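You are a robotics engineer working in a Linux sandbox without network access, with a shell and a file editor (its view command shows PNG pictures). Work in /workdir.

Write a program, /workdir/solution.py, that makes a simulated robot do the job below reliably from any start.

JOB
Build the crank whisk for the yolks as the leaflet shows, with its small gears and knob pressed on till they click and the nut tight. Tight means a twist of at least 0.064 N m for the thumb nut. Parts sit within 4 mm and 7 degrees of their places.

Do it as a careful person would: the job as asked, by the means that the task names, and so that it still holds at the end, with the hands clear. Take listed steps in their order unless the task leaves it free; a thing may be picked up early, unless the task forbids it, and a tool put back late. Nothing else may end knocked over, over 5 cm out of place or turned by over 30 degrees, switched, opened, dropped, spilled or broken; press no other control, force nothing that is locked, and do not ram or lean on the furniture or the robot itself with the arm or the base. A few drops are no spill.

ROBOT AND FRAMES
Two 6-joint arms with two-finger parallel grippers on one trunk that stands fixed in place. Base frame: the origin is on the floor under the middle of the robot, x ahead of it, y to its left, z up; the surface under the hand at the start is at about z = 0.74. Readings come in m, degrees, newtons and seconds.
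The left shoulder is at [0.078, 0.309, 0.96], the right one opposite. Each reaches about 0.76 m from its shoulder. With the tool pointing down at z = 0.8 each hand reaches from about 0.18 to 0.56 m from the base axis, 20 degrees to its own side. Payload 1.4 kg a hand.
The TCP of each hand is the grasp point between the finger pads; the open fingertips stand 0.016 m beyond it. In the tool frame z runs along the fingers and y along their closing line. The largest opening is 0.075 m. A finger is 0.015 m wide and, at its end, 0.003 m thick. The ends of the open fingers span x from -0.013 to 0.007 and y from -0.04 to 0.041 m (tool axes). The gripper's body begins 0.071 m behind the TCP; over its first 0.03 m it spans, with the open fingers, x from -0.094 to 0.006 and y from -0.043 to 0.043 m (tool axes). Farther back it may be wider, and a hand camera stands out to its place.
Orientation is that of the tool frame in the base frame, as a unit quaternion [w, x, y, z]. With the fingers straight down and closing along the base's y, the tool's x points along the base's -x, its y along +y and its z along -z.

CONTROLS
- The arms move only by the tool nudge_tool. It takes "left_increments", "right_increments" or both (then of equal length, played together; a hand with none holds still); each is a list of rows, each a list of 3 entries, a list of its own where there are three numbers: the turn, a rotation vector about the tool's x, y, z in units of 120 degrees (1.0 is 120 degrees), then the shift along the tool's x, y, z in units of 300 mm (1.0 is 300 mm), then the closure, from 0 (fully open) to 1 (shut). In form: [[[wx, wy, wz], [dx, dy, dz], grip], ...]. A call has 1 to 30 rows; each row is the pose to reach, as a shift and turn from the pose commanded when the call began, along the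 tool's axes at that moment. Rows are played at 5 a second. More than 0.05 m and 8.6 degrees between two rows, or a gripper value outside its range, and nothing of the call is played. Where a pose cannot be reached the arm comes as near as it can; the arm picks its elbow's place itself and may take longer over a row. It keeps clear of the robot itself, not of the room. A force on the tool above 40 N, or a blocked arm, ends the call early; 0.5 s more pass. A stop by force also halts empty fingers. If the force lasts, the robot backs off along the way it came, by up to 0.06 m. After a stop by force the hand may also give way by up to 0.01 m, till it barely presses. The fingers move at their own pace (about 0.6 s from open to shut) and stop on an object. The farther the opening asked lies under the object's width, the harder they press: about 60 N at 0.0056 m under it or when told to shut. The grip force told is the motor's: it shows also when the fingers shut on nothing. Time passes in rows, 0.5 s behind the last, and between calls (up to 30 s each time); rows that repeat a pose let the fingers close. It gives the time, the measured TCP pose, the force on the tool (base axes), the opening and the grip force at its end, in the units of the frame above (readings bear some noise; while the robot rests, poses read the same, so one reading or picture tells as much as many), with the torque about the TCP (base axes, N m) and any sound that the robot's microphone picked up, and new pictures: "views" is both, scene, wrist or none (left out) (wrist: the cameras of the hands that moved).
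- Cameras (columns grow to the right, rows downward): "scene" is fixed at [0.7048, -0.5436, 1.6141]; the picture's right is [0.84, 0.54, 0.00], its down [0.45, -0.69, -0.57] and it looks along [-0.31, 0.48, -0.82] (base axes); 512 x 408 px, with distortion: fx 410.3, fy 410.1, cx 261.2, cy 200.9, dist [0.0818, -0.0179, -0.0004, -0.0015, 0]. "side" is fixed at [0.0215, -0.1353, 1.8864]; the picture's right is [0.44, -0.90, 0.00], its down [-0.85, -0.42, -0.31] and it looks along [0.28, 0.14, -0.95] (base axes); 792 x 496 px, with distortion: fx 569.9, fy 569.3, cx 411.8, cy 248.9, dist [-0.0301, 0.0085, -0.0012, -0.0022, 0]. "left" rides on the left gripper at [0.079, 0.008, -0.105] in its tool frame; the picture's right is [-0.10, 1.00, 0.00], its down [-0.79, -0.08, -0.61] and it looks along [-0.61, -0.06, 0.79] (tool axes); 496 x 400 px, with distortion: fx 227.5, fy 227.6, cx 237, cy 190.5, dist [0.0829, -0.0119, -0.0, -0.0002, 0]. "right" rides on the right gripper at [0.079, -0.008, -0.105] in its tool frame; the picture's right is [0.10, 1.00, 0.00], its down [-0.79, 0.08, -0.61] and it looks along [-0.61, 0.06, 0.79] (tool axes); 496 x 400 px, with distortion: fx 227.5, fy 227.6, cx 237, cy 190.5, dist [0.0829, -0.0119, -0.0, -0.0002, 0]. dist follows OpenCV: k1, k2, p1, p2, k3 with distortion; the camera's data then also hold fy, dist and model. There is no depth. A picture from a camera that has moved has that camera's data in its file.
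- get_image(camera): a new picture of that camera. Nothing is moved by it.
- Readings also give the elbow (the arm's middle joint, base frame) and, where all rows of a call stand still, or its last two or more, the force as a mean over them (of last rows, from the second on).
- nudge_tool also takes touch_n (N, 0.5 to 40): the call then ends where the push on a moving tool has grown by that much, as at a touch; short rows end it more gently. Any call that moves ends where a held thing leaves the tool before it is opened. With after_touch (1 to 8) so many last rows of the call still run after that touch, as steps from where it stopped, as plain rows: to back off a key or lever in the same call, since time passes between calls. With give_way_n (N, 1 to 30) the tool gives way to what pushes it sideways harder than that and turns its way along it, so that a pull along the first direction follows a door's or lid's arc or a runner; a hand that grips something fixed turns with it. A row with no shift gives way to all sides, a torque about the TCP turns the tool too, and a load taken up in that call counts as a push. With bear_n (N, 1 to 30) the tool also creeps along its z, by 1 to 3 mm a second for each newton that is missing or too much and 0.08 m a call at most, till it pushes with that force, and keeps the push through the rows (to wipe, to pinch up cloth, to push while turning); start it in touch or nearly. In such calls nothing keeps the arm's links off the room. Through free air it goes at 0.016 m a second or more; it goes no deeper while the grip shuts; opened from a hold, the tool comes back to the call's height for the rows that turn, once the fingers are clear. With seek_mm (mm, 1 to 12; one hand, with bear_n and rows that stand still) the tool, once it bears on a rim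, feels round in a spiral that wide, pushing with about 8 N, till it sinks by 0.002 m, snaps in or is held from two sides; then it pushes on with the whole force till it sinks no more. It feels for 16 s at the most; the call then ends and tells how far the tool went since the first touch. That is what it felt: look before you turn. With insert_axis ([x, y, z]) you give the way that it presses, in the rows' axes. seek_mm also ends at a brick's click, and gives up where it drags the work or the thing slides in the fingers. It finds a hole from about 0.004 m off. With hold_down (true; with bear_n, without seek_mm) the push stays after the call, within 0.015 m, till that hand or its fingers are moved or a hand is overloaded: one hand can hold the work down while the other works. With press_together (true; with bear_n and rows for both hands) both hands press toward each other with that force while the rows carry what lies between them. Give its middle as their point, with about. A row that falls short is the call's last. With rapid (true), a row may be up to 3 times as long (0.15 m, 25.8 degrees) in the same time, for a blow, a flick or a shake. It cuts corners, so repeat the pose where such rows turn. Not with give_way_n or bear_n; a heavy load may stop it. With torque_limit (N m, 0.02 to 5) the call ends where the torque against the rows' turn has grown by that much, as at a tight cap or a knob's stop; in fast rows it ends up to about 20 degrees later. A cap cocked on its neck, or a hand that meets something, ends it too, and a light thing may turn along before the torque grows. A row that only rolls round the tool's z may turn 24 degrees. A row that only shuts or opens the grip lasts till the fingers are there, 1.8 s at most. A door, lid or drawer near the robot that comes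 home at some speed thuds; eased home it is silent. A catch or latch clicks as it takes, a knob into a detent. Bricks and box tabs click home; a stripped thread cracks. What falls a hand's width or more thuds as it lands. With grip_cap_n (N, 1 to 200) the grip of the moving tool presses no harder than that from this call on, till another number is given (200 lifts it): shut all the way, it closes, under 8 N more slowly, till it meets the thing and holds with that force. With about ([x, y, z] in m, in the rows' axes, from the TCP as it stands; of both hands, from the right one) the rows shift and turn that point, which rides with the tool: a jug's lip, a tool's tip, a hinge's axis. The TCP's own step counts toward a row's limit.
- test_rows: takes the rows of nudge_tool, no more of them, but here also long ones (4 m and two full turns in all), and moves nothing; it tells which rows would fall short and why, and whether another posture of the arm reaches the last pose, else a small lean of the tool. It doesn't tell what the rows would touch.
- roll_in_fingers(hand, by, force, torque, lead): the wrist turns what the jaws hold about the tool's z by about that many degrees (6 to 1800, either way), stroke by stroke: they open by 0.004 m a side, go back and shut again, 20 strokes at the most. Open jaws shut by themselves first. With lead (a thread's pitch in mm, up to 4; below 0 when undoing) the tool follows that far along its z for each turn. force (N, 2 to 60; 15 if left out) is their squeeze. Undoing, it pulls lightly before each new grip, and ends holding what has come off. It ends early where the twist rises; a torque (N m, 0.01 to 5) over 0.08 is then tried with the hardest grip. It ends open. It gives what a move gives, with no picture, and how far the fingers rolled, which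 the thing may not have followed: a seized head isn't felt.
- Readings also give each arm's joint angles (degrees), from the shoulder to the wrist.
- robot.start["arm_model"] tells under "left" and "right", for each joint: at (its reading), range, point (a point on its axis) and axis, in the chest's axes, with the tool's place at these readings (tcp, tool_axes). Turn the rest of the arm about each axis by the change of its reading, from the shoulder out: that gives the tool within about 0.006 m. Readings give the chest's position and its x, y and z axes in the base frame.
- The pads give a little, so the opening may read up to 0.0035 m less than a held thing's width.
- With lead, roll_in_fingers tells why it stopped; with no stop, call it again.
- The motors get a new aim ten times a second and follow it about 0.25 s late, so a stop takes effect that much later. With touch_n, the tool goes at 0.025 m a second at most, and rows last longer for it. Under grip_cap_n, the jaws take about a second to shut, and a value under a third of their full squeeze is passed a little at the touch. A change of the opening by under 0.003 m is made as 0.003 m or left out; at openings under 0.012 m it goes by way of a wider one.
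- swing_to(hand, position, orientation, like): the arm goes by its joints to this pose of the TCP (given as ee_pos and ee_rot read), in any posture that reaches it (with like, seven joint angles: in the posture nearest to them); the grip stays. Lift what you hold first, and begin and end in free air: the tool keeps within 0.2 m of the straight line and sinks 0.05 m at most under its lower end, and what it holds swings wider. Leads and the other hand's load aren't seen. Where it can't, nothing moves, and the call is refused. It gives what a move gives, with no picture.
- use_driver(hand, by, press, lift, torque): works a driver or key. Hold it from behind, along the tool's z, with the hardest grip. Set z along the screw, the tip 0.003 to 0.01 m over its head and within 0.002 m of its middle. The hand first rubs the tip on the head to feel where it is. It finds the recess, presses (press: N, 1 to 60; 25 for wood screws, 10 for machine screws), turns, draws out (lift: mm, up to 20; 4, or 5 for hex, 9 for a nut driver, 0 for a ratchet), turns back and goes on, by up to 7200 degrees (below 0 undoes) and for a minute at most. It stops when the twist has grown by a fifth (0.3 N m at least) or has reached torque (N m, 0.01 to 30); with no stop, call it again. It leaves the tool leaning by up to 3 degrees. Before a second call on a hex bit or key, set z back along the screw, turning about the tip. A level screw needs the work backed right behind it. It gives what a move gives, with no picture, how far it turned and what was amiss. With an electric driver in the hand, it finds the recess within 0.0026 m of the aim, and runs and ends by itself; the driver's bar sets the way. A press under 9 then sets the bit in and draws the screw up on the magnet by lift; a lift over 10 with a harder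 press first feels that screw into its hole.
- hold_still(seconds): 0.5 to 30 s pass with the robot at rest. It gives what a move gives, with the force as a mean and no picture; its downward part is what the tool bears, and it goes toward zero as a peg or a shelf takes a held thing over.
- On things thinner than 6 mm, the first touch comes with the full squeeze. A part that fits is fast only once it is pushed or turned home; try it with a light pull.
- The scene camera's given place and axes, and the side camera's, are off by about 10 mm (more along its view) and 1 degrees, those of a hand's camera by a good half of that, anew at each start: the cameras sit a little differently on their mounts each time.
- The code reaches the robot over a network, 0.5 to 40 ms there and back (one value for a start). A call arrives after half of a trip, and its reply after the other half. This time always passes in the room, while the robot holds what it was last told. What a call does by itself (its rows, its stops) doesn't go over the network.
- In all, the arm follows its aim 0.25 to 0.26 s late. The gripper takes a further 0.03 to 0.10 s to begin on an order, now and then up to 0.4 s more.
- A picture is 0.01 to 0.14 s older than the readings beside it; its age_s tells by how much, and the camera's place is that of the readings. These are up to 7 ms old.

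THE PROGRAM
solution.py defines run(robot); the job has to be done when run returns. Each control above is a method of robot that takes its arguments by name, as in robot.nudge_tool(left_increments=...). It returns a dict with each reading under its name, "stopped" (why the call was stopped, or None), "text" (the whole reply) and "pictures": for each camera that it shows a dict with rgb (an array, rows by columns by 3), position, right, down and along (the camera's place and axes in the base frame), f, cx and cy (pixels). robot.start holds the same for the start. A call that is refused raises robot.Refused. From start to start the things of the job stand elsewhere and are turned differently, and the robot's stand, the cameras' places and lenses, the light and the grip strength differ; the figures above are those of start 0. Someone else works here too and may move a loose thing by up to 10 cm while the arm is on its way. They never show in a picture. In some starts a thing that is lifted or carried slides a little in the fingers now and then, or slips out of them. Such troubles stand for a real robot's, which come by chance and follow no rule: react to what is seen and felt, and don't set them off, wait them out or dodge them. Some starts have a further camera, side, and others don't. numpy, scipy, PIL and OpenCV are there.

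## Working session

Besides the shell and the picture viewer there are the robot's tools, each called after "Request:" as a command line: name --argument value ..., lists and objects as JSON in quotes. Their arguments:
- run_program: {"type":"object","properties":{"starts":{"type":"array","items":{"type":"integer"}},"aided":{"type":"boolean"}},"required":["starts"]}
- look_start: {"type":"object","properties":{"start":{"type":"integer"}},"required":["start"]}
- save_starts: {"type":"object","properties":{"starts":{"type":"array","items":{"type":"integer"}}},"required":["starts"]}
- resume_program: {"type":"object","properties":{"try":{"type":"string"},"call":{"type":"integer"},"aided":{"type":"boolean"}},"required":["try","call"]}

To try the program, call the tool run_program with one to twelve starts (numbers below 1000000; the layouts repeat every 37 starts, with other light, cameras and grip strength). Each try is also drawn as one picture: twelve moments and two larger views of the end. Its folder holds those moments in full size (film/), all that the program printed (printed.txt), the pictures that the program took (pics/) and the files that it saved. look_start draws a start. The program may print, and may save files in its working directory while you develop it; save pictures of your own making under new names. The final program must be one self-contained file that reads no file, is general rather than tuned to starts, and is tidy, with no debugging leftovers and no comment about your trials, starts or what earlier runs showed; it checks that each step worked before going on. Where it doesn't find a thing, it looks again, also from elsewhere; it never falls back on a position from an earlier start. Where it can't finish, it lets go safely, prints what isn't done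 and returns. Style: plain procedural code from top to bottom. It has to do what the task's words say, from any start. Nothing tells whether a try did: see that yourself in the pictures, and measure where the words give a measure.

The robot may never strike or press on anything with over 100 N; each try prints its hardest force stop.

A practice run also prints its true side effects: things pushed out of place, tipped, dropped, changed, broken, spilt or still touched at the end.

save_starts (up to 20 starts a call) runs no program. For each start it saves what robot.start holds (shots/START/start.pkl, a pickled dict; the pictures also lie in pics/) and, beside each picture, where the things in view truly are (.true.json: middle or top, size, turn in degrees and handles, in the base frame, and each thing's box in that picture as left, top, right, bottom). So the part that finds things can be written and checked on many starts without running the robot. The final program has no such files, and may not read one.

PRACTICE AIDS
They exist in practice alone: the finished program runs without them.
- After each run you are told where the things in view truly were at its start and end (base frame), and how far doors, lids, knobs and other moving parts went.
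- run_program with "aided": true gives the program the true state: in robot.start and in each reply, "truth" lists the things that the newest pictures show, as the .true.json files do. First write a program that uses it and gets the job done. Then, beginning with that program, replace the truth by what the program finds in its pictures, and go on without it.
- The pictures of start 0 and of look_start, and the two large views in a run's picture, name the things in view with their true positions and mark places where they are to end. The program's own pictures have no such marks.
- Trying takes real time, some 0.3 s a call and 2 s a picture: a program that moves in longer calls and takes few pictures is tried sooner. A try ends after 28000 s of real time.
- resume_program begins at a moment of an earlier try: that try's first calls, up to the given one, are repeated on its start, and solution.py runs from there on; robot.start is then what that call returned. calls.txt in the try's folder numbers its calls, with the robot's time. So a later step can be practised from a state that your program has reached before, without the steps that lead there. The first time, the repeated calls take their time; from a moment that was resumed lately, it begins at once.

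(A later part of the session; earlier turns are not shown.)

```bash
cd /workdir && cat src/j_seat.py src/k_fit.py
```

```text
def in_mm(x, y, z, yaw=0.0):
    return frame(yaw_turn(yaw), np.array([x, y, z]) / 1000)


def built(kind=None):
    """The parts that are in their seats; these alone have a level, the height at which they belong."""
    return [thing for thing in WORLD["things"] if "level" in thing and kind in (None, thing["kind"])]


def move_whisk(base, pose):
    """Note that one part of the whisk stands in a new pose, and with it all that it bears or holds fast."""
    change = pose @ inverse(base["pose"])
    for thing in {"crank": [base] + built("knob"), "cover": [base]}.get(base["kind"], built()):
        thing["pose"] = pose if thing is base else change @ thing["pose"]


def align_views(solids, pose, views, doubt, covers):
    """Correct each camera's place, which may be some mm off, by where it shows a thing."""
    shifts = []  #dev
    for view in views:
        seen = apparent_pose(solids, pose, view, doubt, 0.7 * doubt, covers)
        view["camera"] = pose @ inverse(seen) @ view["camera"]
        shifts.append((1000 * (seen - pose)[:3, 3]).round(1).tolist())  #dev
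    return shifts  #dev


def sight_base(base, views):
    """Fit a part of the whisk anew, and correct each camera's place by it. Returns how well it shows."""
    if base["kind"] == "crank":
        return sight_crank(views) if sight_base(built("lid")[0], views) > 0.4 else 0.0
    casings = [kind for kind in CASINGS if built(kind) and base["kind"] == "lid"]
    solids = sum((CASINGS[kind] for kind in casings), SHAPES[base["kind"]])
    covers = [cover for cover in covers_near(base["pose"][:3, 3], base) if not any(cover[0] is SHAPES[kind] for kind in casings)]
    before = base["pose"]  #dev
    upright = frame(yaw_turn(heading(base["pose"][:2, 0])), np.r_[base["pose"][:2, 3], base["level"]])
    move_whisk(base, track_pose(solids, upright, views, [2.5, 2.5, 0.05, 0.02, 0.02, 3], covers))
    shifts = (  #dev
    align_views(solids, base["pose"], views, 1.2, covers)
    )  #dev
    note("  base", base["kind"], support(solids, base["pose"], views, covers) / KINDS[base["kind"]]["support"], (twist_between(before, base["pose"]) * np.r_[[1000] * 3, [57.3] * 3])[[0, 1, 5]], shifts)  #dev
    return support(solids, base["pose"], views, covers) / KINDS[base["kind"]]["support"]


def sight_part(thing, base):
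    """Fit a part on the whisk anew in close pictures. False if it does not show there."""
    kind, solids, views = thing["kind"], SHAPES[thing["kind"]], close_views(thing, 35)
    sight_base(base, views)
    covers = covers_near(thing["pose"][:3, 3], thing)
    pose = hunt_pose(solids, thing["pose"], views, [1, 1, 1.5, 2, 2, 3], covers)
    pose = fit_pose(solids, pose, views, [2, 2, 2, 2, 2, 5], covers, (3, 2, 1.5))
    note("sight", kind, shown(kind, pose, views, covers), 1000 * (inverse(base["pose"]) @ pose)[:3, 3])  #dev
    snap("check " + kind, views, [(kind, pose), (base["kind"], base["pose"])])  #dev
    if shown(kind, pose, views, covers) < 0.5:
        return False
    thing["pose"] = pose
    return True


def sight_crank(views):
    """Fit the crank anew, however far it has turned on the lid's post. Returns how well it shows."""
    crank, solids = built("crank")[0], SHAPES["crank"]
    post, own = built("lid")[0]["pose"] @ in_mm(*POST, 51.5), frame(crank["pose"][:3, :3])
    covers = covers_near(post[:3, 3], crank)
    spread, start = [0.6, 0.6, 0.3, 0.8, 0.8, 2.5], shifted(own, post[:3, 3])
    pose = track_pose(solids, start, views, spread, covers)
    if shown("crank", pose, views, covers) < 0.85:
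        covers = [cover for cover in covers if cover[0] is not SHAPES["knob"] or not built("knob")]
        poses = [shifted(frame(yaw_turn(yaw)) @ own, post[:3, 3]) for yaw in range(0, 360, 3)]
        others = [track_pose(solids, other, views, spread, covers)
                  for _, other in search_pose(solids, poses, views, np.zeros((1, 3)), 1.0, covers)[:3]]
        pose = max([pose] + others, key=lambda option: support(solids, option, views, covers) * (1.1 if option is pose else 1))
    move_whisk(crank, pose)
    shifts = (  #dev
    align_views(solids, pose, views, 1.2, covers)
    )  #dev
    note("  base crank", np.array([shown("crank", pose, [v], covers) for v in views]), Rotation.from_matrix((inverse(post) @ pose)[:3, :3]).as_euler("ZYX", degrees=True), shifts)  #dev
    return shown("crank", pose, views, covers)


def fit_hold(hand, views, doubt):
    """Fit how a hand holds its part; doubt is how many mm it may have slid. Returns how well it shows."""
    arm, back = ARMS[hand], inverse(tool(hand))
    kind, hold = arm["held"]["kind"], arm["hold"]
    solids = SHAPES[kind]
    covers = [(shape, back @ pose) for shape, pose in covers_near(tool(hand)[:3, 3], arm["held"])]
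    for view in views:
        edge_field(view)
    views = [dict(view, camera=back @ view["camera"]) for view in views]
    for _ in range(2 if doubt > 1 else 0):
        hold = hunt_pose(solids, hold, views, [doubt, 0.6, doubt, 1.5, 2 * doubt, 1.5], covers, 0.01 * UP)
        if KINDS[kind]["repeat"] < 360:
            hold = search_pose(solids, hold @ frame(spins(kind)), views, np.zeros((1, 3)), 0.0)[0][1]
    hold = track_pose(solids, hold, views, [1.5, 1.2, 1.5, 2, 3, 2], covers, 0.01 * UP)
    score = shown(kind, hold, views, covers)
    note("  hold", kind, score, twist_between(arm["hold"], hold) * np.r_[[1000] * 3, [57.3] * 3])  #dev
    arm["hold"], arm["held"]["pose"] = hold, tool(hand) @ hold
    return score


def seat_goal(hand, base, seat):
    """The tool pose that brings the held part home; a round part keeps its present turn."""
    arm = ARMS[hand]
    pose = base["pose"] @ seat
    if HANDLING[arm["held"]["kind"]]["round"]:
        pose = pose @ frame(yaw_turn(heading((inverse(pose) @ tool(hand) @ arm["hold"])[:2, 0])))
    return pose @ inverse(arm["hold"])


def seat_error(thing, base, seat):
    """How far a part is from its seat: aside and above in mm, tilted and turned in degrees."""
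    M = inverse(base["pose"] @ seat) @ thing["pose"]
    turned = 0.0 if HANDLING[thing["kind"]]["round"] else heading(M[:2, 0])
    return np.array([1000 * np.linalg.norm(M[:2, 3]), 1000 * M[2, 3], angle_between(M[:3, 2], UP), turned])


def sight_seat(hand, base, doubt):
    """Measure the whisk and the held part with both cameras. Returns how well each shows."""
    arm, watcher = ARMS[hand], OTHER[hand]
    thing = arm["held"]
    thing["pose"] = tool(hand) @ arm["hold"]
    distance = np.linalg.norm((tool(hand) - tool(watcher) @ camera_mount(watcher))[:3, 3])
    views = [look_past(hand), look_past(watcher, distance + 0.012)]
    scores = sight_base(base, views), fit_hold(hand, views, doubt)
    snap("seat " + thing["kind"], views, [(thing["kind"], thing["pose"]), (base["kind"], base["pose"])], thing["pose"][:3, 3] + UP * 0.005, 0.16 if thing["kind"] in ("lid", "cover") else 0.09)  #dev
    return scores


def find_whisk():
    """Search the table for the whisk where it no longer shows in its place. Returns how far it has moved."""
    main = (built("lid") or built("bowl"))[0]
    kind, spot = main["kind"], spot_of(main["kind"], main["pose"])
    cells = table_cells(0.03)
    views = sweep(cells[np.linalg.norm((cells - spot)[:, :2], axis=1) < 0.18] * (1, 1, 0) + spot * UP)
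    views = sorted(views, key=lambda view: np.linalg.norm(view["camera"][:3, 3] - spot))
    poses = [shifted(frame(yaw_turn(yaw), main["pose"][:3, 3]), d) for d in shift_grid(0.1, 0.04)
             for yaw in heading(main["pose"][:2, 0]) + np.arange(-40, 41, 10)]
    ranked = search_pose(SHAPES[kind], poses, views[:4], shift_grid(0.03, 0.004), 2.0)
    poses = [hunt_pose(SHAPES[kind], pose, views, [3, 3, 0.5, 0.3, 0.3, 8]) for _, pose in ranked[:5]] + [main["pose"]]
    move_whisk(main, max(poses, key=lambda pose: support(SHAPES[kind], pose, views)))
    note("find whisk", 1000 * (spot_of(kind, main["pose"]) - spot))  #dev
    sight_base(main, close_views(main))
    return np.linalg.norm(spot_of(kind, main["pose"]) - spot)


def watch(hand, goal, seat_pose):
    """Bring the other hand's camera to see the held part enter its seat, from the side."""
    arm = ARMS[hand]
    thing, spec = arm["held"], HANDLING[arm["held"]["kind"]]
    near = shifted(goal, UP * (spec["entry"] + 4) / 1000)
    points = skin_points(thing["kind"], near @ arm["hold"], 80)
    points = np.r_[points[np.argsort(points[:, 2])[:50]], [seat_pose[:3, 3] + UP * spec["entry"] / 1000] * 15]
    beside = [joints_for(hand, pose) for pose in (near, goal, shifted(goal, UP * (spec["rise"] / 1000 + 0.02)))]
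    distance = 0.14 + 0.45 * np.ptp(SKINS[thing["kind"]], axis=0).max()
    peer([OTHER[hand]], points, distance, 30, near @ camera_mount(hand), thing, beside)


def hover_over(hand, base, seat):
    """Carry the held part to high over its seat and measure both. Returns the tool pose that brings it home."""
    arm = ARMS[hand]
    kind, hold = arm["held"]["kind"], arm["hold"]
    rise = HANDLING[kind]["rise"] / 1000
    goal = carry_goal(hand, base["pose"] @ seat, rise)[1]
    go_to(hand, shifted(goal, UP * rise))
    watch(hand, goal, base["pose"] @ seat)
    base_shown, part_shown = sight_seat(hand, base, 2.5)
    if part_shown < 0.7:
        arm["hold"] = hold
        base_shown, part_shown = sight_seat(hand, base, 6)
    if part_shown < 0.5:
        raise Trouble(f"the {kind} does not sit right in the fingers")
    if base_shown < (0.7 if base["kind"] == "crank" else 0.4):
        raise Lost("the whisk is not where it was")
    return seat_goal(hand, base, seat)


def line_up(hand, base, seat):
    """Bring the held part to just over its seat, with the other hand's camera watching."""
    arm = ARMS[hand]
    kind = arm["held"]["kind"]
    rise, entry = HANDLING[kind]["rise"] / 1000, HANDLING[kind]["entry"] / 1000 + 0.004
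    for last in (False, True):
        goal = hover_over(hand, base, seat)
        postures = joints_for(hand, np.array([goal, shifted(goal, UP * entry)]))
        note("  room", joint_margin(postures), 1000 * hand_room(goal[None], hand_balls(arm["gap"]), obstacles()), carry_goal(hand, base["pose"] @ seat, rise)[0])  #dev
        if joint_margin(postures).min() > 0.5 and hand_room(goal[None], hand_balls(arm["gap"]), obstacles())[0] > -0.0025:
            break
        if last or carry_goal(hand, base["pose"] @ seat, rise)[0] > 30:
            raise Trouble(f"the {kind} cannot be brought home as it is held")
    if arms_apart(hand, postures).min() < 0.005:
        watch(hand, goal, base["pose"] @ seat)
    settle(hand, shifted(goal, UP * rise), 0.0015)
    if not lower(hand, goal, np.arange(entry, rise, 0.025)[::-1]):
        raise Trouble(f"something is in the way of the {kind}")


def aim(hand, base, seat):
    """Hold the part exactly over its seat, by sight."""
    arm = ARMS[hand]
    entry = UP * (HANDLING[arm["held"]["kind"]]["entry"] + 4) / 1000
    for _ in range(3):
        goal = shifted(seat_goal(hand, base, seat), entry)
        settle(hand, goal, 0.001)
        meant = goal @ arm["hold"], base["pose"]
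        sight_seat(hand, base, 1)
        change = twist_between(meant[0], goal @ arm["hold"]) - twist_between(meant[1], base["pose"])
        note("  change", change * np.r_[[1000] * 3, [57.3] * 3])  #dev
        if np.linalg.norm(change[:2]) < 0.001 and np.linalg.norm(change[3:5]) < 0.02:
            break
    settle(hand, shifted(seat_goal(hand, base, seat), entry))


def push_lead(hand, q, point, force):
    """How far the motors must aim beyond a posture to push down at a point with some force."""
    return -force * jacobian(hand, q, point)[2] / STIFFNESS


def press(hand, poses, point, force):
    """Pass some tool poses while the push at a point of the tool goes over to a new force."""
    arm = ARMS[hand]
    postures = joints_for(hand, np.array(poses))
    aims = np.array([q + arm["sag"] + load_lead(hand, q) + push_lead(hand, q, place(pose, point), force)
                     for q, pose in zip(postures, poses)])
    ramp = np.linspace(arm["aim"], aims[0], max(3, row_count(hand, arm["aim"], aims[0], 0.012)) + 1)[1:]
    return play_rows(hand, np.r_[ramp, aims], [arm["grip"]] * (len(ramp) + len(aims)))


def sink(hand, goal, height, rest):
    """Lower the tool in short steps from a height over a pose, till it is at rest or sticks. Returns its height."""
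    target = height
    while height > rest + 0.002 and target > max(height - 0.008, rest - 0.005):
        target -= 0.004
        if move(hand, shifted(goal, UP * target), 0.002, free=False)["stopped"]:
            raise Trouble(f"the {hand} hand was stopped: {WORLD['reply']['stopped']}")
        height = tool(hand)[2, 3] - goal[2, 3]
    note("  sink", 1000 * target, 1000 * height, 1000 * (tool(hand) - goal)[:2, 3])  #dev
    return height


def insert(hand, base, seat, spread):
    """Lower the held part into its seat. Where it meets the rim, it is tried round about, spread far off;
    where it jams, it is rocked. Returns how many mm it stays too high."""
    arm, goal = ARMS[hand], seat_goal(hand, base, seat)
    spec, foot = HANDLING[arm["held"]["kind"]], arm["hold"][:3, 3]
    entry, rest = spec["entry"] / 1000, spec["rest"] / 1000
    height = sink(hand, goal, entry + 0.004, rest)
    for angle in (0, 120, 240, 60, 180, 300):
        if height < entry - 0.003:
            break
        aside = shifted(goal, yaw_turn(angle) @ (spread, 0, 0))
        settle(hand, shifted(aside, UP * (height + 0.003)), 0.001)
        height = sink(hand, aside, height + 0.003, max(rest, entry - 0.008))
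        if height < entry - 0.003:
            goal = aside
            height = sink(hand, goal, height, rest)
    for force in (3, 4, 6):
        if height > rest + 0.002:
            ring = [shifted(goal, yaw_turn(angle) @ (0.001 * force, 0, height)) for angle in range(0, 720, 60)]
            press(hand, ring + [shifted(goal, UP * height)] * 2, foot, force)
            height = sink(hand, goal, tool(hand)[2, 3] - goal[2, 3], rest)
    press(hand, [shifted(goal, UP * max(min(height, rest + 0.01), rest))], foot, 3)
    press(hand, [shifted(goal, UP * (tool(hand) - goal)[2, 3])], foot, 0.5)
    sight_seat(hand, base, 1)
    note("insert", "error", seat_error(arm["held"], base, seat))  #dev
    return seat_error(arm["held"], base, seat)[1] - spec["rest"]


def click_home(hand, point, most=36):
    """Push down ever harder at a point of the tool, up to some force, till a click is heard.
    False if the push meets nothing."""
    here, borne = tool(hand), True
    if arms_apart(hand, ARMS[hand]["q"]) < 0.07:
        park(OTHER[hand])
    for force in (8, 13, 17, 21, 25, 29, 33, 36):
        if force > most or WORLD["clicked"] or press(hand, [here] * 2, point, force)["stopped"] or ARMS[hand]["barred"]:
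            break
        note("  press", force, 1000 * (tool(hand) - here)[:3, 3])  #dev
        borne = force > 8 or (tool(hand) - here)[2, 3] > -0.008
        if not borne or np.linalg.norm((tool(hand) - here)[:2, 3]) > 0.012:
            break
    press(hand, [here], point, 0)
    return borne


def tip_poses(point):
    """Tool poses, more or less upright, with the tips of the shut fingers at a point."""
    turns = np.array([tool_turn(yaw, lean) for lean in (0, 10, 20, 35) for yaw in range(0, 360, 15)])
    return frame(turns, point - turns @ TIP)


def handiest(goals, *but):
    """The hand and the index of the tool pose that is best reached with shut fingers, the more upright the better."""
    costs = np.array([pose_costs(hand, goals, 0.0, 0.03, obstacles(*but)) for hand in SIDE]) + 40 * (1 + goals[:, 2, 2])
    if np.isinf(costs).all():
        raise Trouble("no finger can reach the place to push")
    hand, index = np.unravel_index(costs.argmin(), costs.shape)
    return list(SIDE)[hand], index


def tamp(thing):
    """Press a part home from above, with the tips of shut fingers."""
    goals = tip_poses(place(thing["pose"], UP * SKINS[thing["kind"]][:, 2].max()))
    hand, best = handiest(goals, thing)
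    set_grip(hand, 1.0)
    go_to(hand, shifted(goals[best], UP * 0.03))
    settle(hand, shifted(goals[best], UP * 0.005))
    lower(hand, goals[best], (0, -0.002), 0.002)
    click_home(hand, TIP)
    lift(hand, 0.04)


def twist_of(kind):
    """How many degrees the crank or the cover stands turned on the lid, or the lid on the bowl, from the way it belongs."""
    bowl, lid, crank, cover = (built(name)[0] for name in ("bowl", "lid", "crank", "cover"))
    views = close_views(lid, 45)
    if sight_base(lid, views) < 0.4 or kind == "crank" and min(sight_crank(views), sight_crank(views)) < 0.6:
        raise Lost("the whisk is not where it was")
    if kind == "crank":
        note("crank twist", heading((inverse(lid["pose"]) @ crank["pose"])[:2, 0]) - CRANK_TURN, nut_truth(True))  #dev
        snap("crank twist", views, [("crank", crank["pose"]), ("lid", lid["pose"])])  #dev
        return wrap(heading((inverse(lid["pose"]) @ crank["pose"])[:2, 0]) - CRANK_TURN)
    thing, views = (cover, views) if kind == "cover" else (bowl, close_views(bowl, 15))
    covers = covers_near(thing["pose"][:3, 3], thing)
    for _ in range(2):
        thing["pose"] = track_pose(SHAPES[thing["kind"]], thing["pose"], views, [1.5, 1.5, 0.4, 0.02, 0.02, 6], covers)
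    twist = heading((inverse(lid["pose"]) @ thing["pose"])[:2, 0])
    note(kind, "twist", twist if kind == "cover" else -twist, shown(thing["kind"], thing["pose"], views, covers), nut_truth(True))  #dev
    snap("twist", views, [(thing["kind"], thing["pose"]), ("lid", lid["pose"])])  #dev
    return twist if kind == "cover" else -twist


def square(kind, levers, half_width, tolerance):
    """Push the crank, the cover or the lid back where it has crept round, with shut fingers. levers are places on it,
    just under the top of a handle of some half width."""
    bowl, thing, balls = built("bowl")[0], built(kind)[0], hand_balls(0.0)
    reach, short, meant = np.linalg.norm(levers[0][:2]), 0.0, None
    for _ in range(14):
        twist = twist_of(kind)
        if abs(twist) < tolerance:
            return
        if meant == 0:
            short, tolerance = (short + twist if short * twist >= 0 else 0.0), min(tolerance + 0.8, max(tolerance, 6))
        meant = twist - np.clip(twist, -22, 22)
        squared = thing["pose"] @ frame(yaw_turn(meant - twist))
        way = np.sign(twist) * squared[:3, :3] @ unit(np.cross(levers[0], UP))
        ends = np.concatenate([tip_poses(place(squared, lever)) for lever in levers])
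        for M in ends:
            centres = place(M, balls[:, :3]) - place(M, TIP)
            M[:3, 3] -= way * (half_width + (centres @ way + balls[:, 3])[centres[:, 2] < 0.0105].max())
        ends = ends[hand_room(ends, balls, obstacles(thing, *built("knob"))) > 0.001]
        begins = shifted(ends, -way * (0.008 + 1.05 * reach * np.radians(abs(twist - meant))))
        hand, best = handiest(begins)
        set_grip(hand, 1.0)
        go_to(hand, shifted(begins[best], UP * 0.03))
        if lower(hand, begins[best], (0.015, 0)):
            move(hand, shifted(ends[best], way * min(0.001 + reach * np.radians(abs(short)), 0.008)), 0.001, free=False)
            note("  push", hand, 1000 * (tool(hand) - ends[best])[:3, 3] @ way, short)  #dev
            move(hand, between(ends[best], begins[best], 0.5), 0.002, free=False)
            unmoved = bowl["pose"]
            move_whisk(thing, squared)
            bowl["pose"] = unmoved
        lift(hand, 0.04)
    raise Trouble(f"the {kind} stands turned")
```

```bash
cd /workdir && cat src/l_nut.py src/m_job.py src/zdev.py; cat dev.py; cat final.sh build.sh
```

```text
def spun(start, degrees, turned=0.0):
    """A tool pose on the nut, turned clockwise round it, and lowered as far as the nut sinks when it is turned so far."""
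    R, axis = yaw_turn(-degrees), place(start, NUT_FOOT)
    return frame(R, axis - R @ axis - UP * PITCH * min(turned, THREAD) / 360) @ start


def free_arc(hand, start, nut):
    """How many degrees back and on the tool can turn round the nut."""
    ends = []
    for way in (-1, 1):
        poses = np.array([spun(start, way * angle, turned) for angle in range(5, 225, 5) for turned in (0, THREAD)])
        q = joints_for(hand, poses)
        free = (joint_margin(q) > 1) & (np.abs(q[:, 5]) < JOINT_HIGH[5] - 0.05) & (body_room(hand, q) > 0.01)
        free &= ball_room(*arm_balls(hand, q), obstacles(), 0.01) > 0.005
        free &= hand_room(poses, HAND_BALLS, obstacles(nut)) > 0.005
        ends.append(way * 5 * (np.cumprod(free).sum() // 2))
    return ends


def nut_grip(nut, foot):
    """The hand and the tool pose for the longest strokes round a nut whose foot is at some place, and their arc."""
    options = []
    for hand in SIDE:
        for lean in (0, 6, -6, 12, -12, 20, -20):
            turns = np.array([tool_turn(yaw, lean) for yaw in range(0, 360, 10)])
            poses = frame(turns, foot - turns @ NUT_FOOT)
            costs = with_leeway(pose_costs(hand, poses, opening("nut"), 0.025, obstacles(nut)), 2)
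            if np.isfinite(costs).any():
                first, last = free_arc(hand, poses[costs.argmin()], nut)
                merit = np.log(last - first + 1) - abs(lean) / 14 + 0.3 * WORLD["failures"] * WORLD["random"].random()
                options += [(merit, hand, poses[costs.argmin()], first, last)] * int(last - first >= 40)
    if not options:
        raise Trouble("there is no room to turn the nut")
    note("nut grip", [(o[1][0], round(angle_between(o[2][:3, 2], -UP)), o[3], o[4], round(o[0], 2)) for o in options])  #dev
    return max(options, key=lambda option: option[0])[1:]


def twist_felt(hand):
    """The torque against a clockwise turn, as a mean over some readings."""
    twists = []
    for _ in range(4):
        take_readings(WORLD["robot"].hold_still(seconds=0.5), hand)
        twists.append(ARMS[hand]["twist"])
    return np.mean(twists)


def angle_of(hand, start, near):
    """How many degrees the tool has turned clockwise from a pose, given about how many it is."""
    return near + wrap(heading(start[:2, 1]) - heading(tool(hand)[:2, 1]) - near)


def tighten(hand, start, angles, turned, enough):
    """Bear down hard, so that the lid keeps still, and twist on through some angles till the torque is enough.
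    True if it got so. The twist is then taken off, without turning the nut back."""
    for angle in angles:
        press(hand, [spun(start, angle, turned)], NUT_FOOT, 2.5 * NUT_PUSH)
        twist = twist_felt(hand)
        note("  tighten", angle, angle_of(hand, start, angle), twist, enough, nut_truth())  #dev
        if twist > enough:
            break
    press(hand, [spun(start, angle_of(hand, start, angle), turned)], NUT_FOOT, 2.5 * NUT_PUSH)
    return twist > enough


def release_nut(hand, pose):
    press(hand, [pose], NUT_FOOT, 0)
    set_grip(hand, grip_for(opening("nut")), grip_cap_n=200)


def grip_nut(hand, pose):
    """Take the nut where it sits on its stud, softly at first."""
    width = HANDLING["nut"]["width"] / 1000
    settle(hand, pose, 0.0008)
    shut_on(hand, width, grip_cap_n=15)
    set_grip(hand, 1.0, grip_cap_n=200)
    note("  grip nut", 1000 * (tool(hand) - pose)[:3, 3], 1000 * ARMS[hand]["gap"])  #dev
    if abs(ARMS[hand]["gap"] - width) > 0.004 or np.linalg.norm((tool(hand) - pose)[:3, 3]) > 0.007:
        raise Trouble("the nut is not between the fingers")


def run_down(hand, nut, start, first, last):
    """Turn the nut stroke by stroke, pushing down to keep the whisk still. True once it is tight: it has met
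    its stop, with NUT_TWIST more torque than it took while it ran freely."""
    arm, angle, stops, running = ARMS[hand], 0.0, 0, [0.035]
    for strokes in range(200):
        turned = nut["turned"]
        if turned > THREAD + 1080 or last - first < 20:
            break
        if angle > last - 4 or not strokes:
            release_nut(hand, spun(start, angle, turned))
            drive(hand, joints_for(hand, np.array([spun(start, a, turned) for a in np.r_[angle:first:-6, first]])), free=False)
            angle = first = angle_of(hand, start, (angle + first) / 2) + 3 if arm["barred"] else first
            grip_nut(hand, spun(start, angle, turned))
        press(hand, [spun(start, angle, turned)], NUT_FOOT, NUT_PUSH)
        step = np.clip((THREAD - 30 - turned) / 24, 1, 6)
        turns = step * np.arange(1, 1 + np.clip((last - angle + 2) // step, 1, 24))
        poses = np.array([spun(start, angle + t, turned + t) for t in turns])
        way = joints_for(hand, poses)
        push = np.array([push_lead(hand, q, place(M, NUT_FOOT), NUT_PUSH) for q, M in zip(way, poses)])
        stopped = drive(hand, way, push, free=False, rest=0, torque_limit=0.1)["stopped"]
        reached, tight = angle + turns[-1], False
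        note("  turn", round(turned), round(angle), round(angle_of(hand, start, reached)), arm["twist"], round(1000 * (tool(hand) - start)[2, 3], 1), stopped, nut_truth())  #dev
        if arm["barred"] and not stopped:
            reached = last = angle_of(hand, start, reached)
        elif stopped or THREAD - 5 < turned + turns[-1] < THREAD + 60:
            stops += 1
            reached = angle_of(hand, start, reached)
            angles = np.arange(reached, max(min(reached + 9, last + 2), reached + 2.5), 0.6)
            enough = np.mean(running) + max(NUT_TWIST - 0.01 * max(stops - 7, 0), 0.075)
            tight = tighten(hand, start, angles, turned + reached - angle, enough)
            reached = angle_of(hand, start, reached)
        elif turned + turns[-1] < THREAD - 90:
            stops, running = 0, running + [arm["twist"]]
        angle, nut["turned"] = reached, turned + reached - angle
        if tight:
            note("  screwed", nut["turned"], arm["twist"], nut_truth())  #dev
            return True
    return False


def nut_height(nut, lid):
    """How far the nut is seen to sit over the end of its thread."""
    if not any(sight_part(nut, lid) for _ in range(3)):
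        raise Lost("the nut is not to be seen on its stud")
    return (inverse(lid["pose"]) @ nut["pose"])[2, 3] - 0.0675


def screw_down():
    """Screw the nut tight from wherever it sits on its stud."""
    nut, lid = built("nut")[0], built("lid")[0]
    turned = THREAD - 360 * nut_height(nut, lid) / PITCH
    if abs(nut.setdefault("turned", 0.0) - turned) > 720:
        nut["turned"] = np.clip(turned, 0, THREAD - 60)
    hand, start, first, last = nut_grip(nut, place(lid["pose"], in_mm(*POST, 67.5)[:3, 3]) + UP * PITCH * THREAD / 360)
    if not (park(OTHER[hand]) or park(hand) and park(OTHER[hand])):
        raise Trouble("the other arm cannot make way")
    set_grip(hand, grip_for(opening("nut")))
    go_to(hand, shifted(start, UP * 0.025))
    if not lower(hand, spun(start, 0, nut["turned"]), (0.012, 0)):
        raise Trouble("the fingers do not get round the nut")
    try:
        tight = run_down(hand, nut, start, first, last)
    finally:
        release_nut(hand, spun(start, angle_of(hand, start, (first + last) / 2), nut["turned"]))
        nut["pose"] = lid["pose"] @ in_mm(*POST, 67.5 + 1000 * PITCH * max(THREAD - nut["turned"], 0) / 360)
        lift(hand, 0.04)
    if not tight or nut_height(nut, lid) > 0.002:
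        raise Trouble("the nut is not tight")


# The leaflet's steps: each part, the part that bears it, and its seat on that one.
STEPS = [("beater", "bowl", in_mm(*at, 7)) for at in SOCKETS] + [("lid", "bowl", in_mm(0, 0, 78))] \
    + [("small gear", "lid", in_mm(*at, 15.5)) for at in SOCKETS] \
    + [("drive gear", "lid", in_mm(*POST, 15)), ("cover", "lid", in_mm(0, 0, 15)),
       ("crank", "lid", in_mm(*POST, 51.5, CRANK_TURN)), ("nut", "lid", in_mm(*POST, 73.5)),
       ("knob", "crank", in_mm(58.1, 0, 3.3))]
CLICKING = ("small gear", "knob")


def stand_bowl():
    """Find the bowl, and move it if it is not in a good place for the work. Beaters that stand in it ride along."""
    for _ in range(6):
        bowl = loose("bowl")
        views = inspect(bowl)
        if views:
            plan = plan_bowl(bowl) if not bowl.get("shifts") and WORLD["failures"] < 5 else None
            if plan is None:
                bowl["level"] = level_at(bowl["pose"][None, :3, 3])[0]
                for beater, (_, _, seat) in zip(built("beater"), STEPS):
                    beater.update(pose=bowl["pose"] @ seat, level=bowl["level"] + seat[2, 3])
                return
            hand, grasp, pose = plan
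            if room_for(bowl, pose):
                pick(hand, bowl, grasp, views)
                put(hand, pose)
                bowl["shifts"] = 1
    raise Trouble("the bowl is not to be seen")


def give_up_place():
    """Count the bowl as loose again if it is still open and has got too far away to turn the nut in. True if so."""
    bowl = built("bowl")[0]
    post = place(bowl["pose"], np.r_[POST, 0] / 1000)
    if built("lid") or min(reach_of(hand, post) for hand in SIDE) < 0.445:
        return False
    for beater in built("beater"):
        beater["pose"] = shifted(beater["pose"], -UP)
    del bowl["level"]
    bowl["shifts"] = 0
    return True


def seen_seated(thing, base, seat):
    """Whether close pictures show a part right in its seat; it is looked at from new sides while they don't.
    A part that does not show there at all counts as missing again."""
    seen = False
    for _ in range(3):
        if sight_part(thing, base):
            seen = True
            if (np.abs(seat_error(thing, base, seat)) < (3.5, 3, 7, 6)).all():
                return True
    if not seen:
        forget(thing)
        raise Trouble(f"the {thing['kind']} is gone from its seat")
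    return False


def place_part(kind, base, seat):
    """Bring a part into its seat and let it go there."""
    held = [hand for hand in SIDE if ARMS[hand]["held"] is not None]
    if kind == "knob" and not held:
        square("crank", [(0.045, 0, -0.007), (0.035, 0, -0.007)], 0.0075, 10)
    hand = held[0] if held else fetch(kind, base["pose"] @ seat)
    thing = ARMS[hand]["held"]
    line_up(hand, base, seat)
    checkpoint("over " + kind)  #dev
    WORLD["clicked"] = False
    for spread in (0.002, 0.0035):
        aim(hand, base, seat)
        if insert(hand, base, seat, spread) < 3:
            break
    else:
        raise Trouble(f"the {kind} does not go into its seat")
    upright = angle_between(tool(hand)[:3, 2], -UP) < 38
    if kind in CLICKING and not click_home(hand, ARMS[hand]["hold"][:3, 3], 36 if upright else 8):
        raise Trouble(f"the {kind} has missed its seat")
    let_go(hand)
    thing.update(level=base["level"] + seat[2, 3], seat=seat)
    lift(hand, 0.04)


def fit_part(kind, bearer, seat):
    """One step of the leaflet: place a part unless it is there already, press it home if it is to click, and check it."""
    if not built("bowl"):
        stand_bowl()
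    base = built(bearer)[0]
    if not any(np.array_equal(thing["seat"], seat) for thing in built(kind)):
        place_part(kind, base, seat)
    thing = next(thing for thing in built(kind) if np.array_equal(thing["seat"], seat))
    seated = seen_seated(thing, base, seat)
    for _ in range(2):
        if kind in CLICKING and not WORLD["clicked"]:
            tamp(thing)
            seated = seen_seated(thing, base, seat)
    note("check", kind, seated, seat_error(thing, base, seat))  #dev
    if not seated or (kind in CLICKING and not WORLD["clicked"]):
        WORLD["undone"].append(f"the {kind} may not be home")


def back_off(hand):
    """Lift a hand clear of what it may touch. If it has lost a part, returns its kind and where that was."""
    arm, loss = ARMS[hand], None
    play_rows(hand, [arm["aim"]], [arm["grip"]])
    thing = arm["held"]
    if thing is not None and not still_held(hand):
        loss = thing["kind"], spot_of(thing["kind"], tool(hand) @ arm["hold"])
        let_go(hand)
        forget(thing)
    if posture_room(hand, arm["q"][None], other=False)[0] < 0.02:
        lift(hand, 0.05)
    return loss


def recover(trouble):
    """Get the hands free and clear after a step has gone wrong, and look for what was lost."""
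    losses = [back_off(hand) for hand in SIDE]
    if isinstance(trouble, Lost) and (find_whisk() < 0.02 or not give_up_place()) and not built("nut"):
        return
    for hand in SIDE:
        if ARMS[hand]["held"] is not None:
            put_aside(hand)
    for loss in filter(None, losses):
        seek(*loss)
    if "place" in WORLD:
        recheck(WORLD.pop("place"), 0.03, age=60)


def attempt(step, *arguments):
    """Do a step, recovering and trying again where it goes wrong. False if it cannot be done."""
    trouble = None
    for WORLD["failures"] in range(12):
        try:
            if trouble is not None:
                recover(trouble)
            step(*arguments)
            return True
        except Exception as error:
            trouble = error
            note("TROUBLE", error, [l.split(", in ")[-1] for l in traceback.format_exc().split("\n") if "File" in l])  #dev
            if not isinstance(error, Trouble): note("CRASH", traceback.format_exc())  #dev
    WORLD["undone"].append(str(trouble))
    return False


def finish():
    """Leave both hands empty and clear of the work."""
    for hand in ("left", "right", "left"):
        for set_free in (put_aside, put_aside, put_here):
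            try:
                back_off(hand)
                if ARMS[hand]["held"] is not None:
                    set_free(hand)
                park(hand)
                break
            except Exception as error:
                WORLD["undone"].append(str(error))


def run(robot):
    robot = Counted(robot)  #dev
    begin(robot)
    steps = list(STEPS)
    if attempt(survey):
        steps = steps[max(len(built()) - 1, 0):]  #dev
        while steps and (steps[0][0] != "knob" or attempt(screw_down)) and attempt(fit_part, *steps[0]):
            steps.pop(0)
            checkpoint("before " + (steps[0][0] if steps else "end"))  #dev
    if steps:
        WORLD["undone"].append("not fitted: " + ", ".join(step[0] for step in steps))
    else:
        attempt(square, "crank", [(0.0581, 0, 0.026)], 0.0124, 3)
        attempt(square, "cover", [(0, 0.025, 0.025)], 0.017, 3.5)
        attempt(square, "lid", [(-0.118, 0, 0.014), (-0.1, 0, 0.014)], 0.0107, 2)
    finish()
    for line in WORLD["undone"]:
        print("Not done:", line)
    judge()  #dev


# ---- dev helpers
import pickle, time, json, os, glob, traceback
np.set_printoptions(precision=2, suppress=True, linewidth=200, legacy='1.25')
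DEV = dict(calls=0, n=0, t0=time.time())
STD = ['time_s', 'chest position', 'chest axes'] + [h + '_' + k for h in SIDE for k in ('ee_pos', 'ee_rot', 'force', 'wrist_torque', 'finger_gap', 'finger_force', 'joint angles', 'elbow', 'mean force')]
class Counted:
    def __init__(s, r): s.r = r; s.start = r.start; s.Refused = r.Refused
    def __getattr__(s, k):
        f = getattr(s.r, k)
        def g(**a):
            DEV['calls'] += 1; r = f(**a); DEV['time'] = r.get('time_s', 0)
            if 'truth' in r: DEV['truth'] = r['truth']
            odd = [l for l in r['text'].split('\n') if l.split(':')[0] not in STD and 'joints allow' not in l and 'stops so far' not in l]
            if odd and k not in ('get_image', 'test_rows'): note('  >', k[:5], ' | '.join(odd)[:400])
            return r
        return g
def note(*a):
    with open('log.txt', 'a') as f: print(f"[{DEV['calls']} {time.process_time():.0f}s]", *[round(float(x), 3) if isinstance(x, (float, np.floating)) else x for x in a], file=f)
def slim(V): return [{k: x for k, x in v.items() if k not in ('features', 'matches', 'fields', 'clear')} for v in V]
def keep_survey(V, misfit):
    note('survey', len(V), misfit); tr = WORLD['robot'].start.get('truth')
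    if tr is None: return
    for t in WORLD['robot'].get_image(camera='scene')['truth']:
        if not any(u['name'] == t['name'] and np.linalg.norm(np.subtract(u['centre'], t['centre'])) < .01 for u in tr): tr.append(t)
    pickle.dump((slim(V), tr, {h: (ARMS[h]['errors'], ARMS[h]['mount']) for h in SIDE}), open('survey.pkl', 'wb'))
def checkpoint(tag):
    W = {k: v for k, v in WORLD.items() if k not in ('robot', 'reply', 'trees')}
    pickle.dump((W, ARMS, DEV.get('time')), open(f"ck_{DEV['calls']}.pkl", 'wb')); note('CHECKPOINT', tag)
def restore(robot):
    """After resume_program: load the checkpoint named in /workdir/ck.txt (try call)."""
    if robot.start.get('time_s', 9) < 5: return False
    run, call = open('/workdir/ck.txt').read().split()
    W, A, T = pickle.load(open(f'/workdir/runs/{run}/ck_{call}.pkl', 'rb'))
    WORLD.update(W); ARMS.update(A); [t.setdefault('level', TABLE) for t in W['things'] if t.get('built')]; [(a.setdefault('barred', False), a.setdefault('trail', [a['q']])) for a in A.values()]; DEV['calls'] = int(call); note('restored', run, call); return True
def virt(v, P, size, px=300, gamma=.75):
    eye = v['camera'][:3, 3]; d = unit(P - eye); r = unit(np.cross(d, UP)); dn = np.cross(d, r); a = (np.arange(px) - px / 2 + .5) * size / px
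    uv = project(v, P + a[None, :, None] * r + a[:, None, None] * dn).astype(np.float32)
    im = cv2.remap(v['rgb'], uv, None, cv2.INTER_CUBIC); im = (255 * (im / 255) ** gamma).astype(np.uint8)
    def to(Q):
        X = np.asarray(Q) - eye; X = X / (X @ d)[..., None] * np.linalg.norm(P - eye); return np.stack([X @ r, X @ dn], -1) * px / size + px / 2 - .5
    return im, to
def snap(tag, views, items, centre=None, size=None):
    """Save the views, with the edges of (kind, pose) items drawn in, and the data."""
    DEV['n'] += 1; name = f"s{DEV['calls']:04d}_{tag.replace(' ', '')}"; ims = []
    centre = spot_of(*items[0]) if centre is None else centre; size = size or max(.07, 1.3 * np.ptp(SKINS[items[0][0]], axis=0).max())
    for v in views:
        im, to = virt(v, centre, size); raw = im.copy()
        for (kind, pose), col in zip(items, [(255, 0, 255), (255, 255, 0), (0, 255, 0)]):
            P, _ = part_edges(SHAPES[kind], pose, v, [(SHAPES[k], M) for k, M in items if M is not pose]); P = P[sample(v['clear'], project(v, P)) > .99]
            for p in to(P): cv2.circle(im, tuple(int(c) for c in np.round(p * 8)), 6, col, -1, cv2.LINE_AA, 3)
        cv2.putText(im, name[1:] + ' ' + v['hand'][0], (3, 12), 0, .4, (255, 255, 0)); ims += [raw, im]
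    cv2.imwrite(name + '.jpg', np.concatenate(ims, 1)[..., ::-1])
    V = [dict({k: x for k, x in v.items() if k != 'fields'}, clear=v['clear'].astype(np.uint8), rgb=cv2.imencode('.png', v['rgb'])[1]) for v in views]
    import gzip; pickle.dump((V, items, WORLD['things'], WORLD['table'], DEV.get('truth')), gzip.open(name + '.pgz', 'wb', 1))
def weigh(hand, last):
    arm = ARMS[hand]; kind = arm['held']['kind']; u = load_lead(hand, last) / HANDLING[kind]['mass'] / FRICTION
    d = (last - arm['q'] + arm['sag'] + load_lead(hand, last)) / FRICTION
    with open('mass.txt', 'a') as f: print(DEV['calls'], kind, round(u @ d / (u @ u), 3), round(1 / np.linalg.norm(u), 3), np.degrees(last - arm['q']), np.degrees(arm['sag']), file=f)
def nut_truth(always=False):
    if not (DEV.get('nut') or always): return ''
    return [(t['name'][:7], t['yaw']) for t in WORLD['robot'].get_image(camera='scene').get('truth', []) if t['name'][:7] in ('thumb n', 'crank a', 'beating', 'gear li', 'gear co')]
def judge():
    """Truth of the finished whisk in the lid's frame."""
    tr = []
    for cam in ('scene', 'left', 'right'):
        for t in WORLD['robot'].get_image(camera=cam).get('truth', []):
            if not any(u['name'] == t['name'] and u['centre'] == t['centre'] for u in tr): tr.append(t)
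    B = [t for t in tr if t['name'] == 'beating bowl']
    if not B: return
    M = inverse(frame(yaw_turn(B[0]['yaw']), np.array(B[0]['centre']) - (0, 0, .044)))
    note('JUDGE', *[(t['name'].split()[-1][:5], *(1000 * place(M, t['centre'])).round().astype(int).tolist(), int(wrap(t['yaw'] - B[0]['yaw'])), t['tilt']) for t in tr if 'board' not in t['name'] and 'leaf' not in t['name'] and t is not B[0]])
DEV['nut'] = os.path.exists('/workdir/nut.txt')
_survey = survey
def survey():
    if not restore(WORLD['robot']): _survey(); checkpoint('survey')
import glob,pickle,time,sys,os
for _f in sorted(glob.glob('/workdir/src/[a-y]_*.py')): exec(compile(open(_f).read(),_f,'exec'))
np.set_printoptions(precision=2,suppress=True,linewidth=170)
WORLD.update(floor=TABLE,random=np.random.default_rng(0),things=[],doubted=[],failures=0)
def note(*a): pass
def snap(*a,**k): pass
def reset():
    for h in SIDE: ARMS[h]=dict(errors=ERROR_MEAN.copy(),held=None)
def bgr(im): return cv2.cvtColor(im,cv2.COLOR_RGB2BGR)
def tile(ims,cols,path='/workdir/tmp/a.png'):
    H=max(i.shape[0] for i in ims); W=max(i.shape[1] for i in ims); rows=(len(ims)+cols-1)//cols
    M=np.zeros((rows*H,cols*W,3),np.uint8)
    for k,i in enumerate(ims): M[k//cols*H:k//cols*H+i.shape[0],k%cols*W:k%cols*W+i.shape[1]]=i if i.ndim==3 else i[...,None]
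    cv2.imwrite(path,bgr(M))
def show_err(h):
    e=ARMS[h]['errors']; sc=np.r_[[1000]*3,[57.3]*9,[1000]*3,[57.3]*7,1]; at=0 if h=='left' else 23
    print(h,e*sc); print('  +-',np.sqrt(np.diag(WORLD['doubt']))[at:at+23]*sc)
def virt(v,P,size,px=300,gamma=.75):
    """upright virtual pinhole view centred on P"""
    eye=v['camera'][:3,3]; d=unit(P-eye); r=unit(np.cross(d,UP)); dn=np.cross(d,r); a=(np.arange(px)-px/2+.5)*size/px
    uv=project(v,P+a[None,:,None]*r+a[:,None,None]*dn).astype(np.float32)
    im=cv2.remap(v['rgb'],uv,None,cv2.INTER_CUBIC); im=(255*(im/255)**gamma).astype(np.uint8)
    def to(Q):
        X=np.asarray(Q)-eye; X=X/(X@d)[...,None]*np.linalg.norm(P-eye); return np.stack([X@r,X@dn],-1)*px/size+px/2-.5
    return im,to
def overlay(v,solids,pose,size,px=300,covers=(),centre=None,label=''):
    P,_=part_edges(solids,pose,v,covers); c=(P.min(0)+P.max(0))/2 if centre is None else centre
    im,to=virt(v,c,size,px)
    for p in to(P): cv2.circle(im,tuple(np.round(p*8).astype(int)),6,(255,0,255),-1,cv2.LINE_AA,3)
    cv2.putText(im,label,(3,12),0,.4,(255,255,0)); return im
def load(name):
    D=pickle.load(open(name,'rb')); V,tr,E=D[:3]; reset()
    for h in SIDE: ARMS[h]['errors']=E[h][0] if isinstance(E[h],tuple) else E[h]; ARMS[h]['mount']=None
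    for v in V: v['clear']=clear_area(v); v.setdefault('tag','survey')
    return V,tr
import gzip
def unsnap(f):
    V,items,things,table,tr=pickle.load(gzip.open(f))
    for v in V: v['rgb']=cv2.imdecode(v['rgb'],1); v['clear']=v['clear'].astype(np.float32)
    WORLD.update(things=things,table=table,doubted=[],failures=0); [t.setdefault('level',t['pose'][2,3]) for t in things if t.get('built')]; return V,items,tr
def true_pose(kind,tr):
    name,off={'bowl':('beating bowl',(0,0,.044)),'lid':('gear lid',(-.0267,0,.0393)),'crank':('crank arm',(.025,0,.01))}[kind]
    T=[t for t in tr if t['name']==name]
    if not T: return None
    R=yaw_turn(T[0]['yaw']); return frame(R,np.array(T[0]['centre'])-R@off)
def unck(run,call):
    W,A,T=pickle.load(open(f'/workdir/runs/{run}/ck_{call}.pkl','rb')); WORLD.update(W); ARMS.update(A); WORLD.setdefault('failures',0); WORLD.pop('trees',None)
#!/bin/bash
# final.sh: builds the self-contained solution.py without dev lines
cd /workdir; cat src/[a-y]_*.py | grep -v '#dev$' > solution.py; python3 -m py_compile solution.py && wc -l solution.py; python3 -m pyflakes solution.py 2>/dev/null; grep -n 'note(\|snap(\|checkpoint(\|DEV\|traceback' solution.py
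#!/bin/bash
# build.sh [extra files]: concatenates src/[a-y]_*.py and the extras into solution.py
cd /workdir; cat src/[a-y]_*.py "$@" > solution.py; python3 -m py_compile solution.py && wc -l solution.py
```

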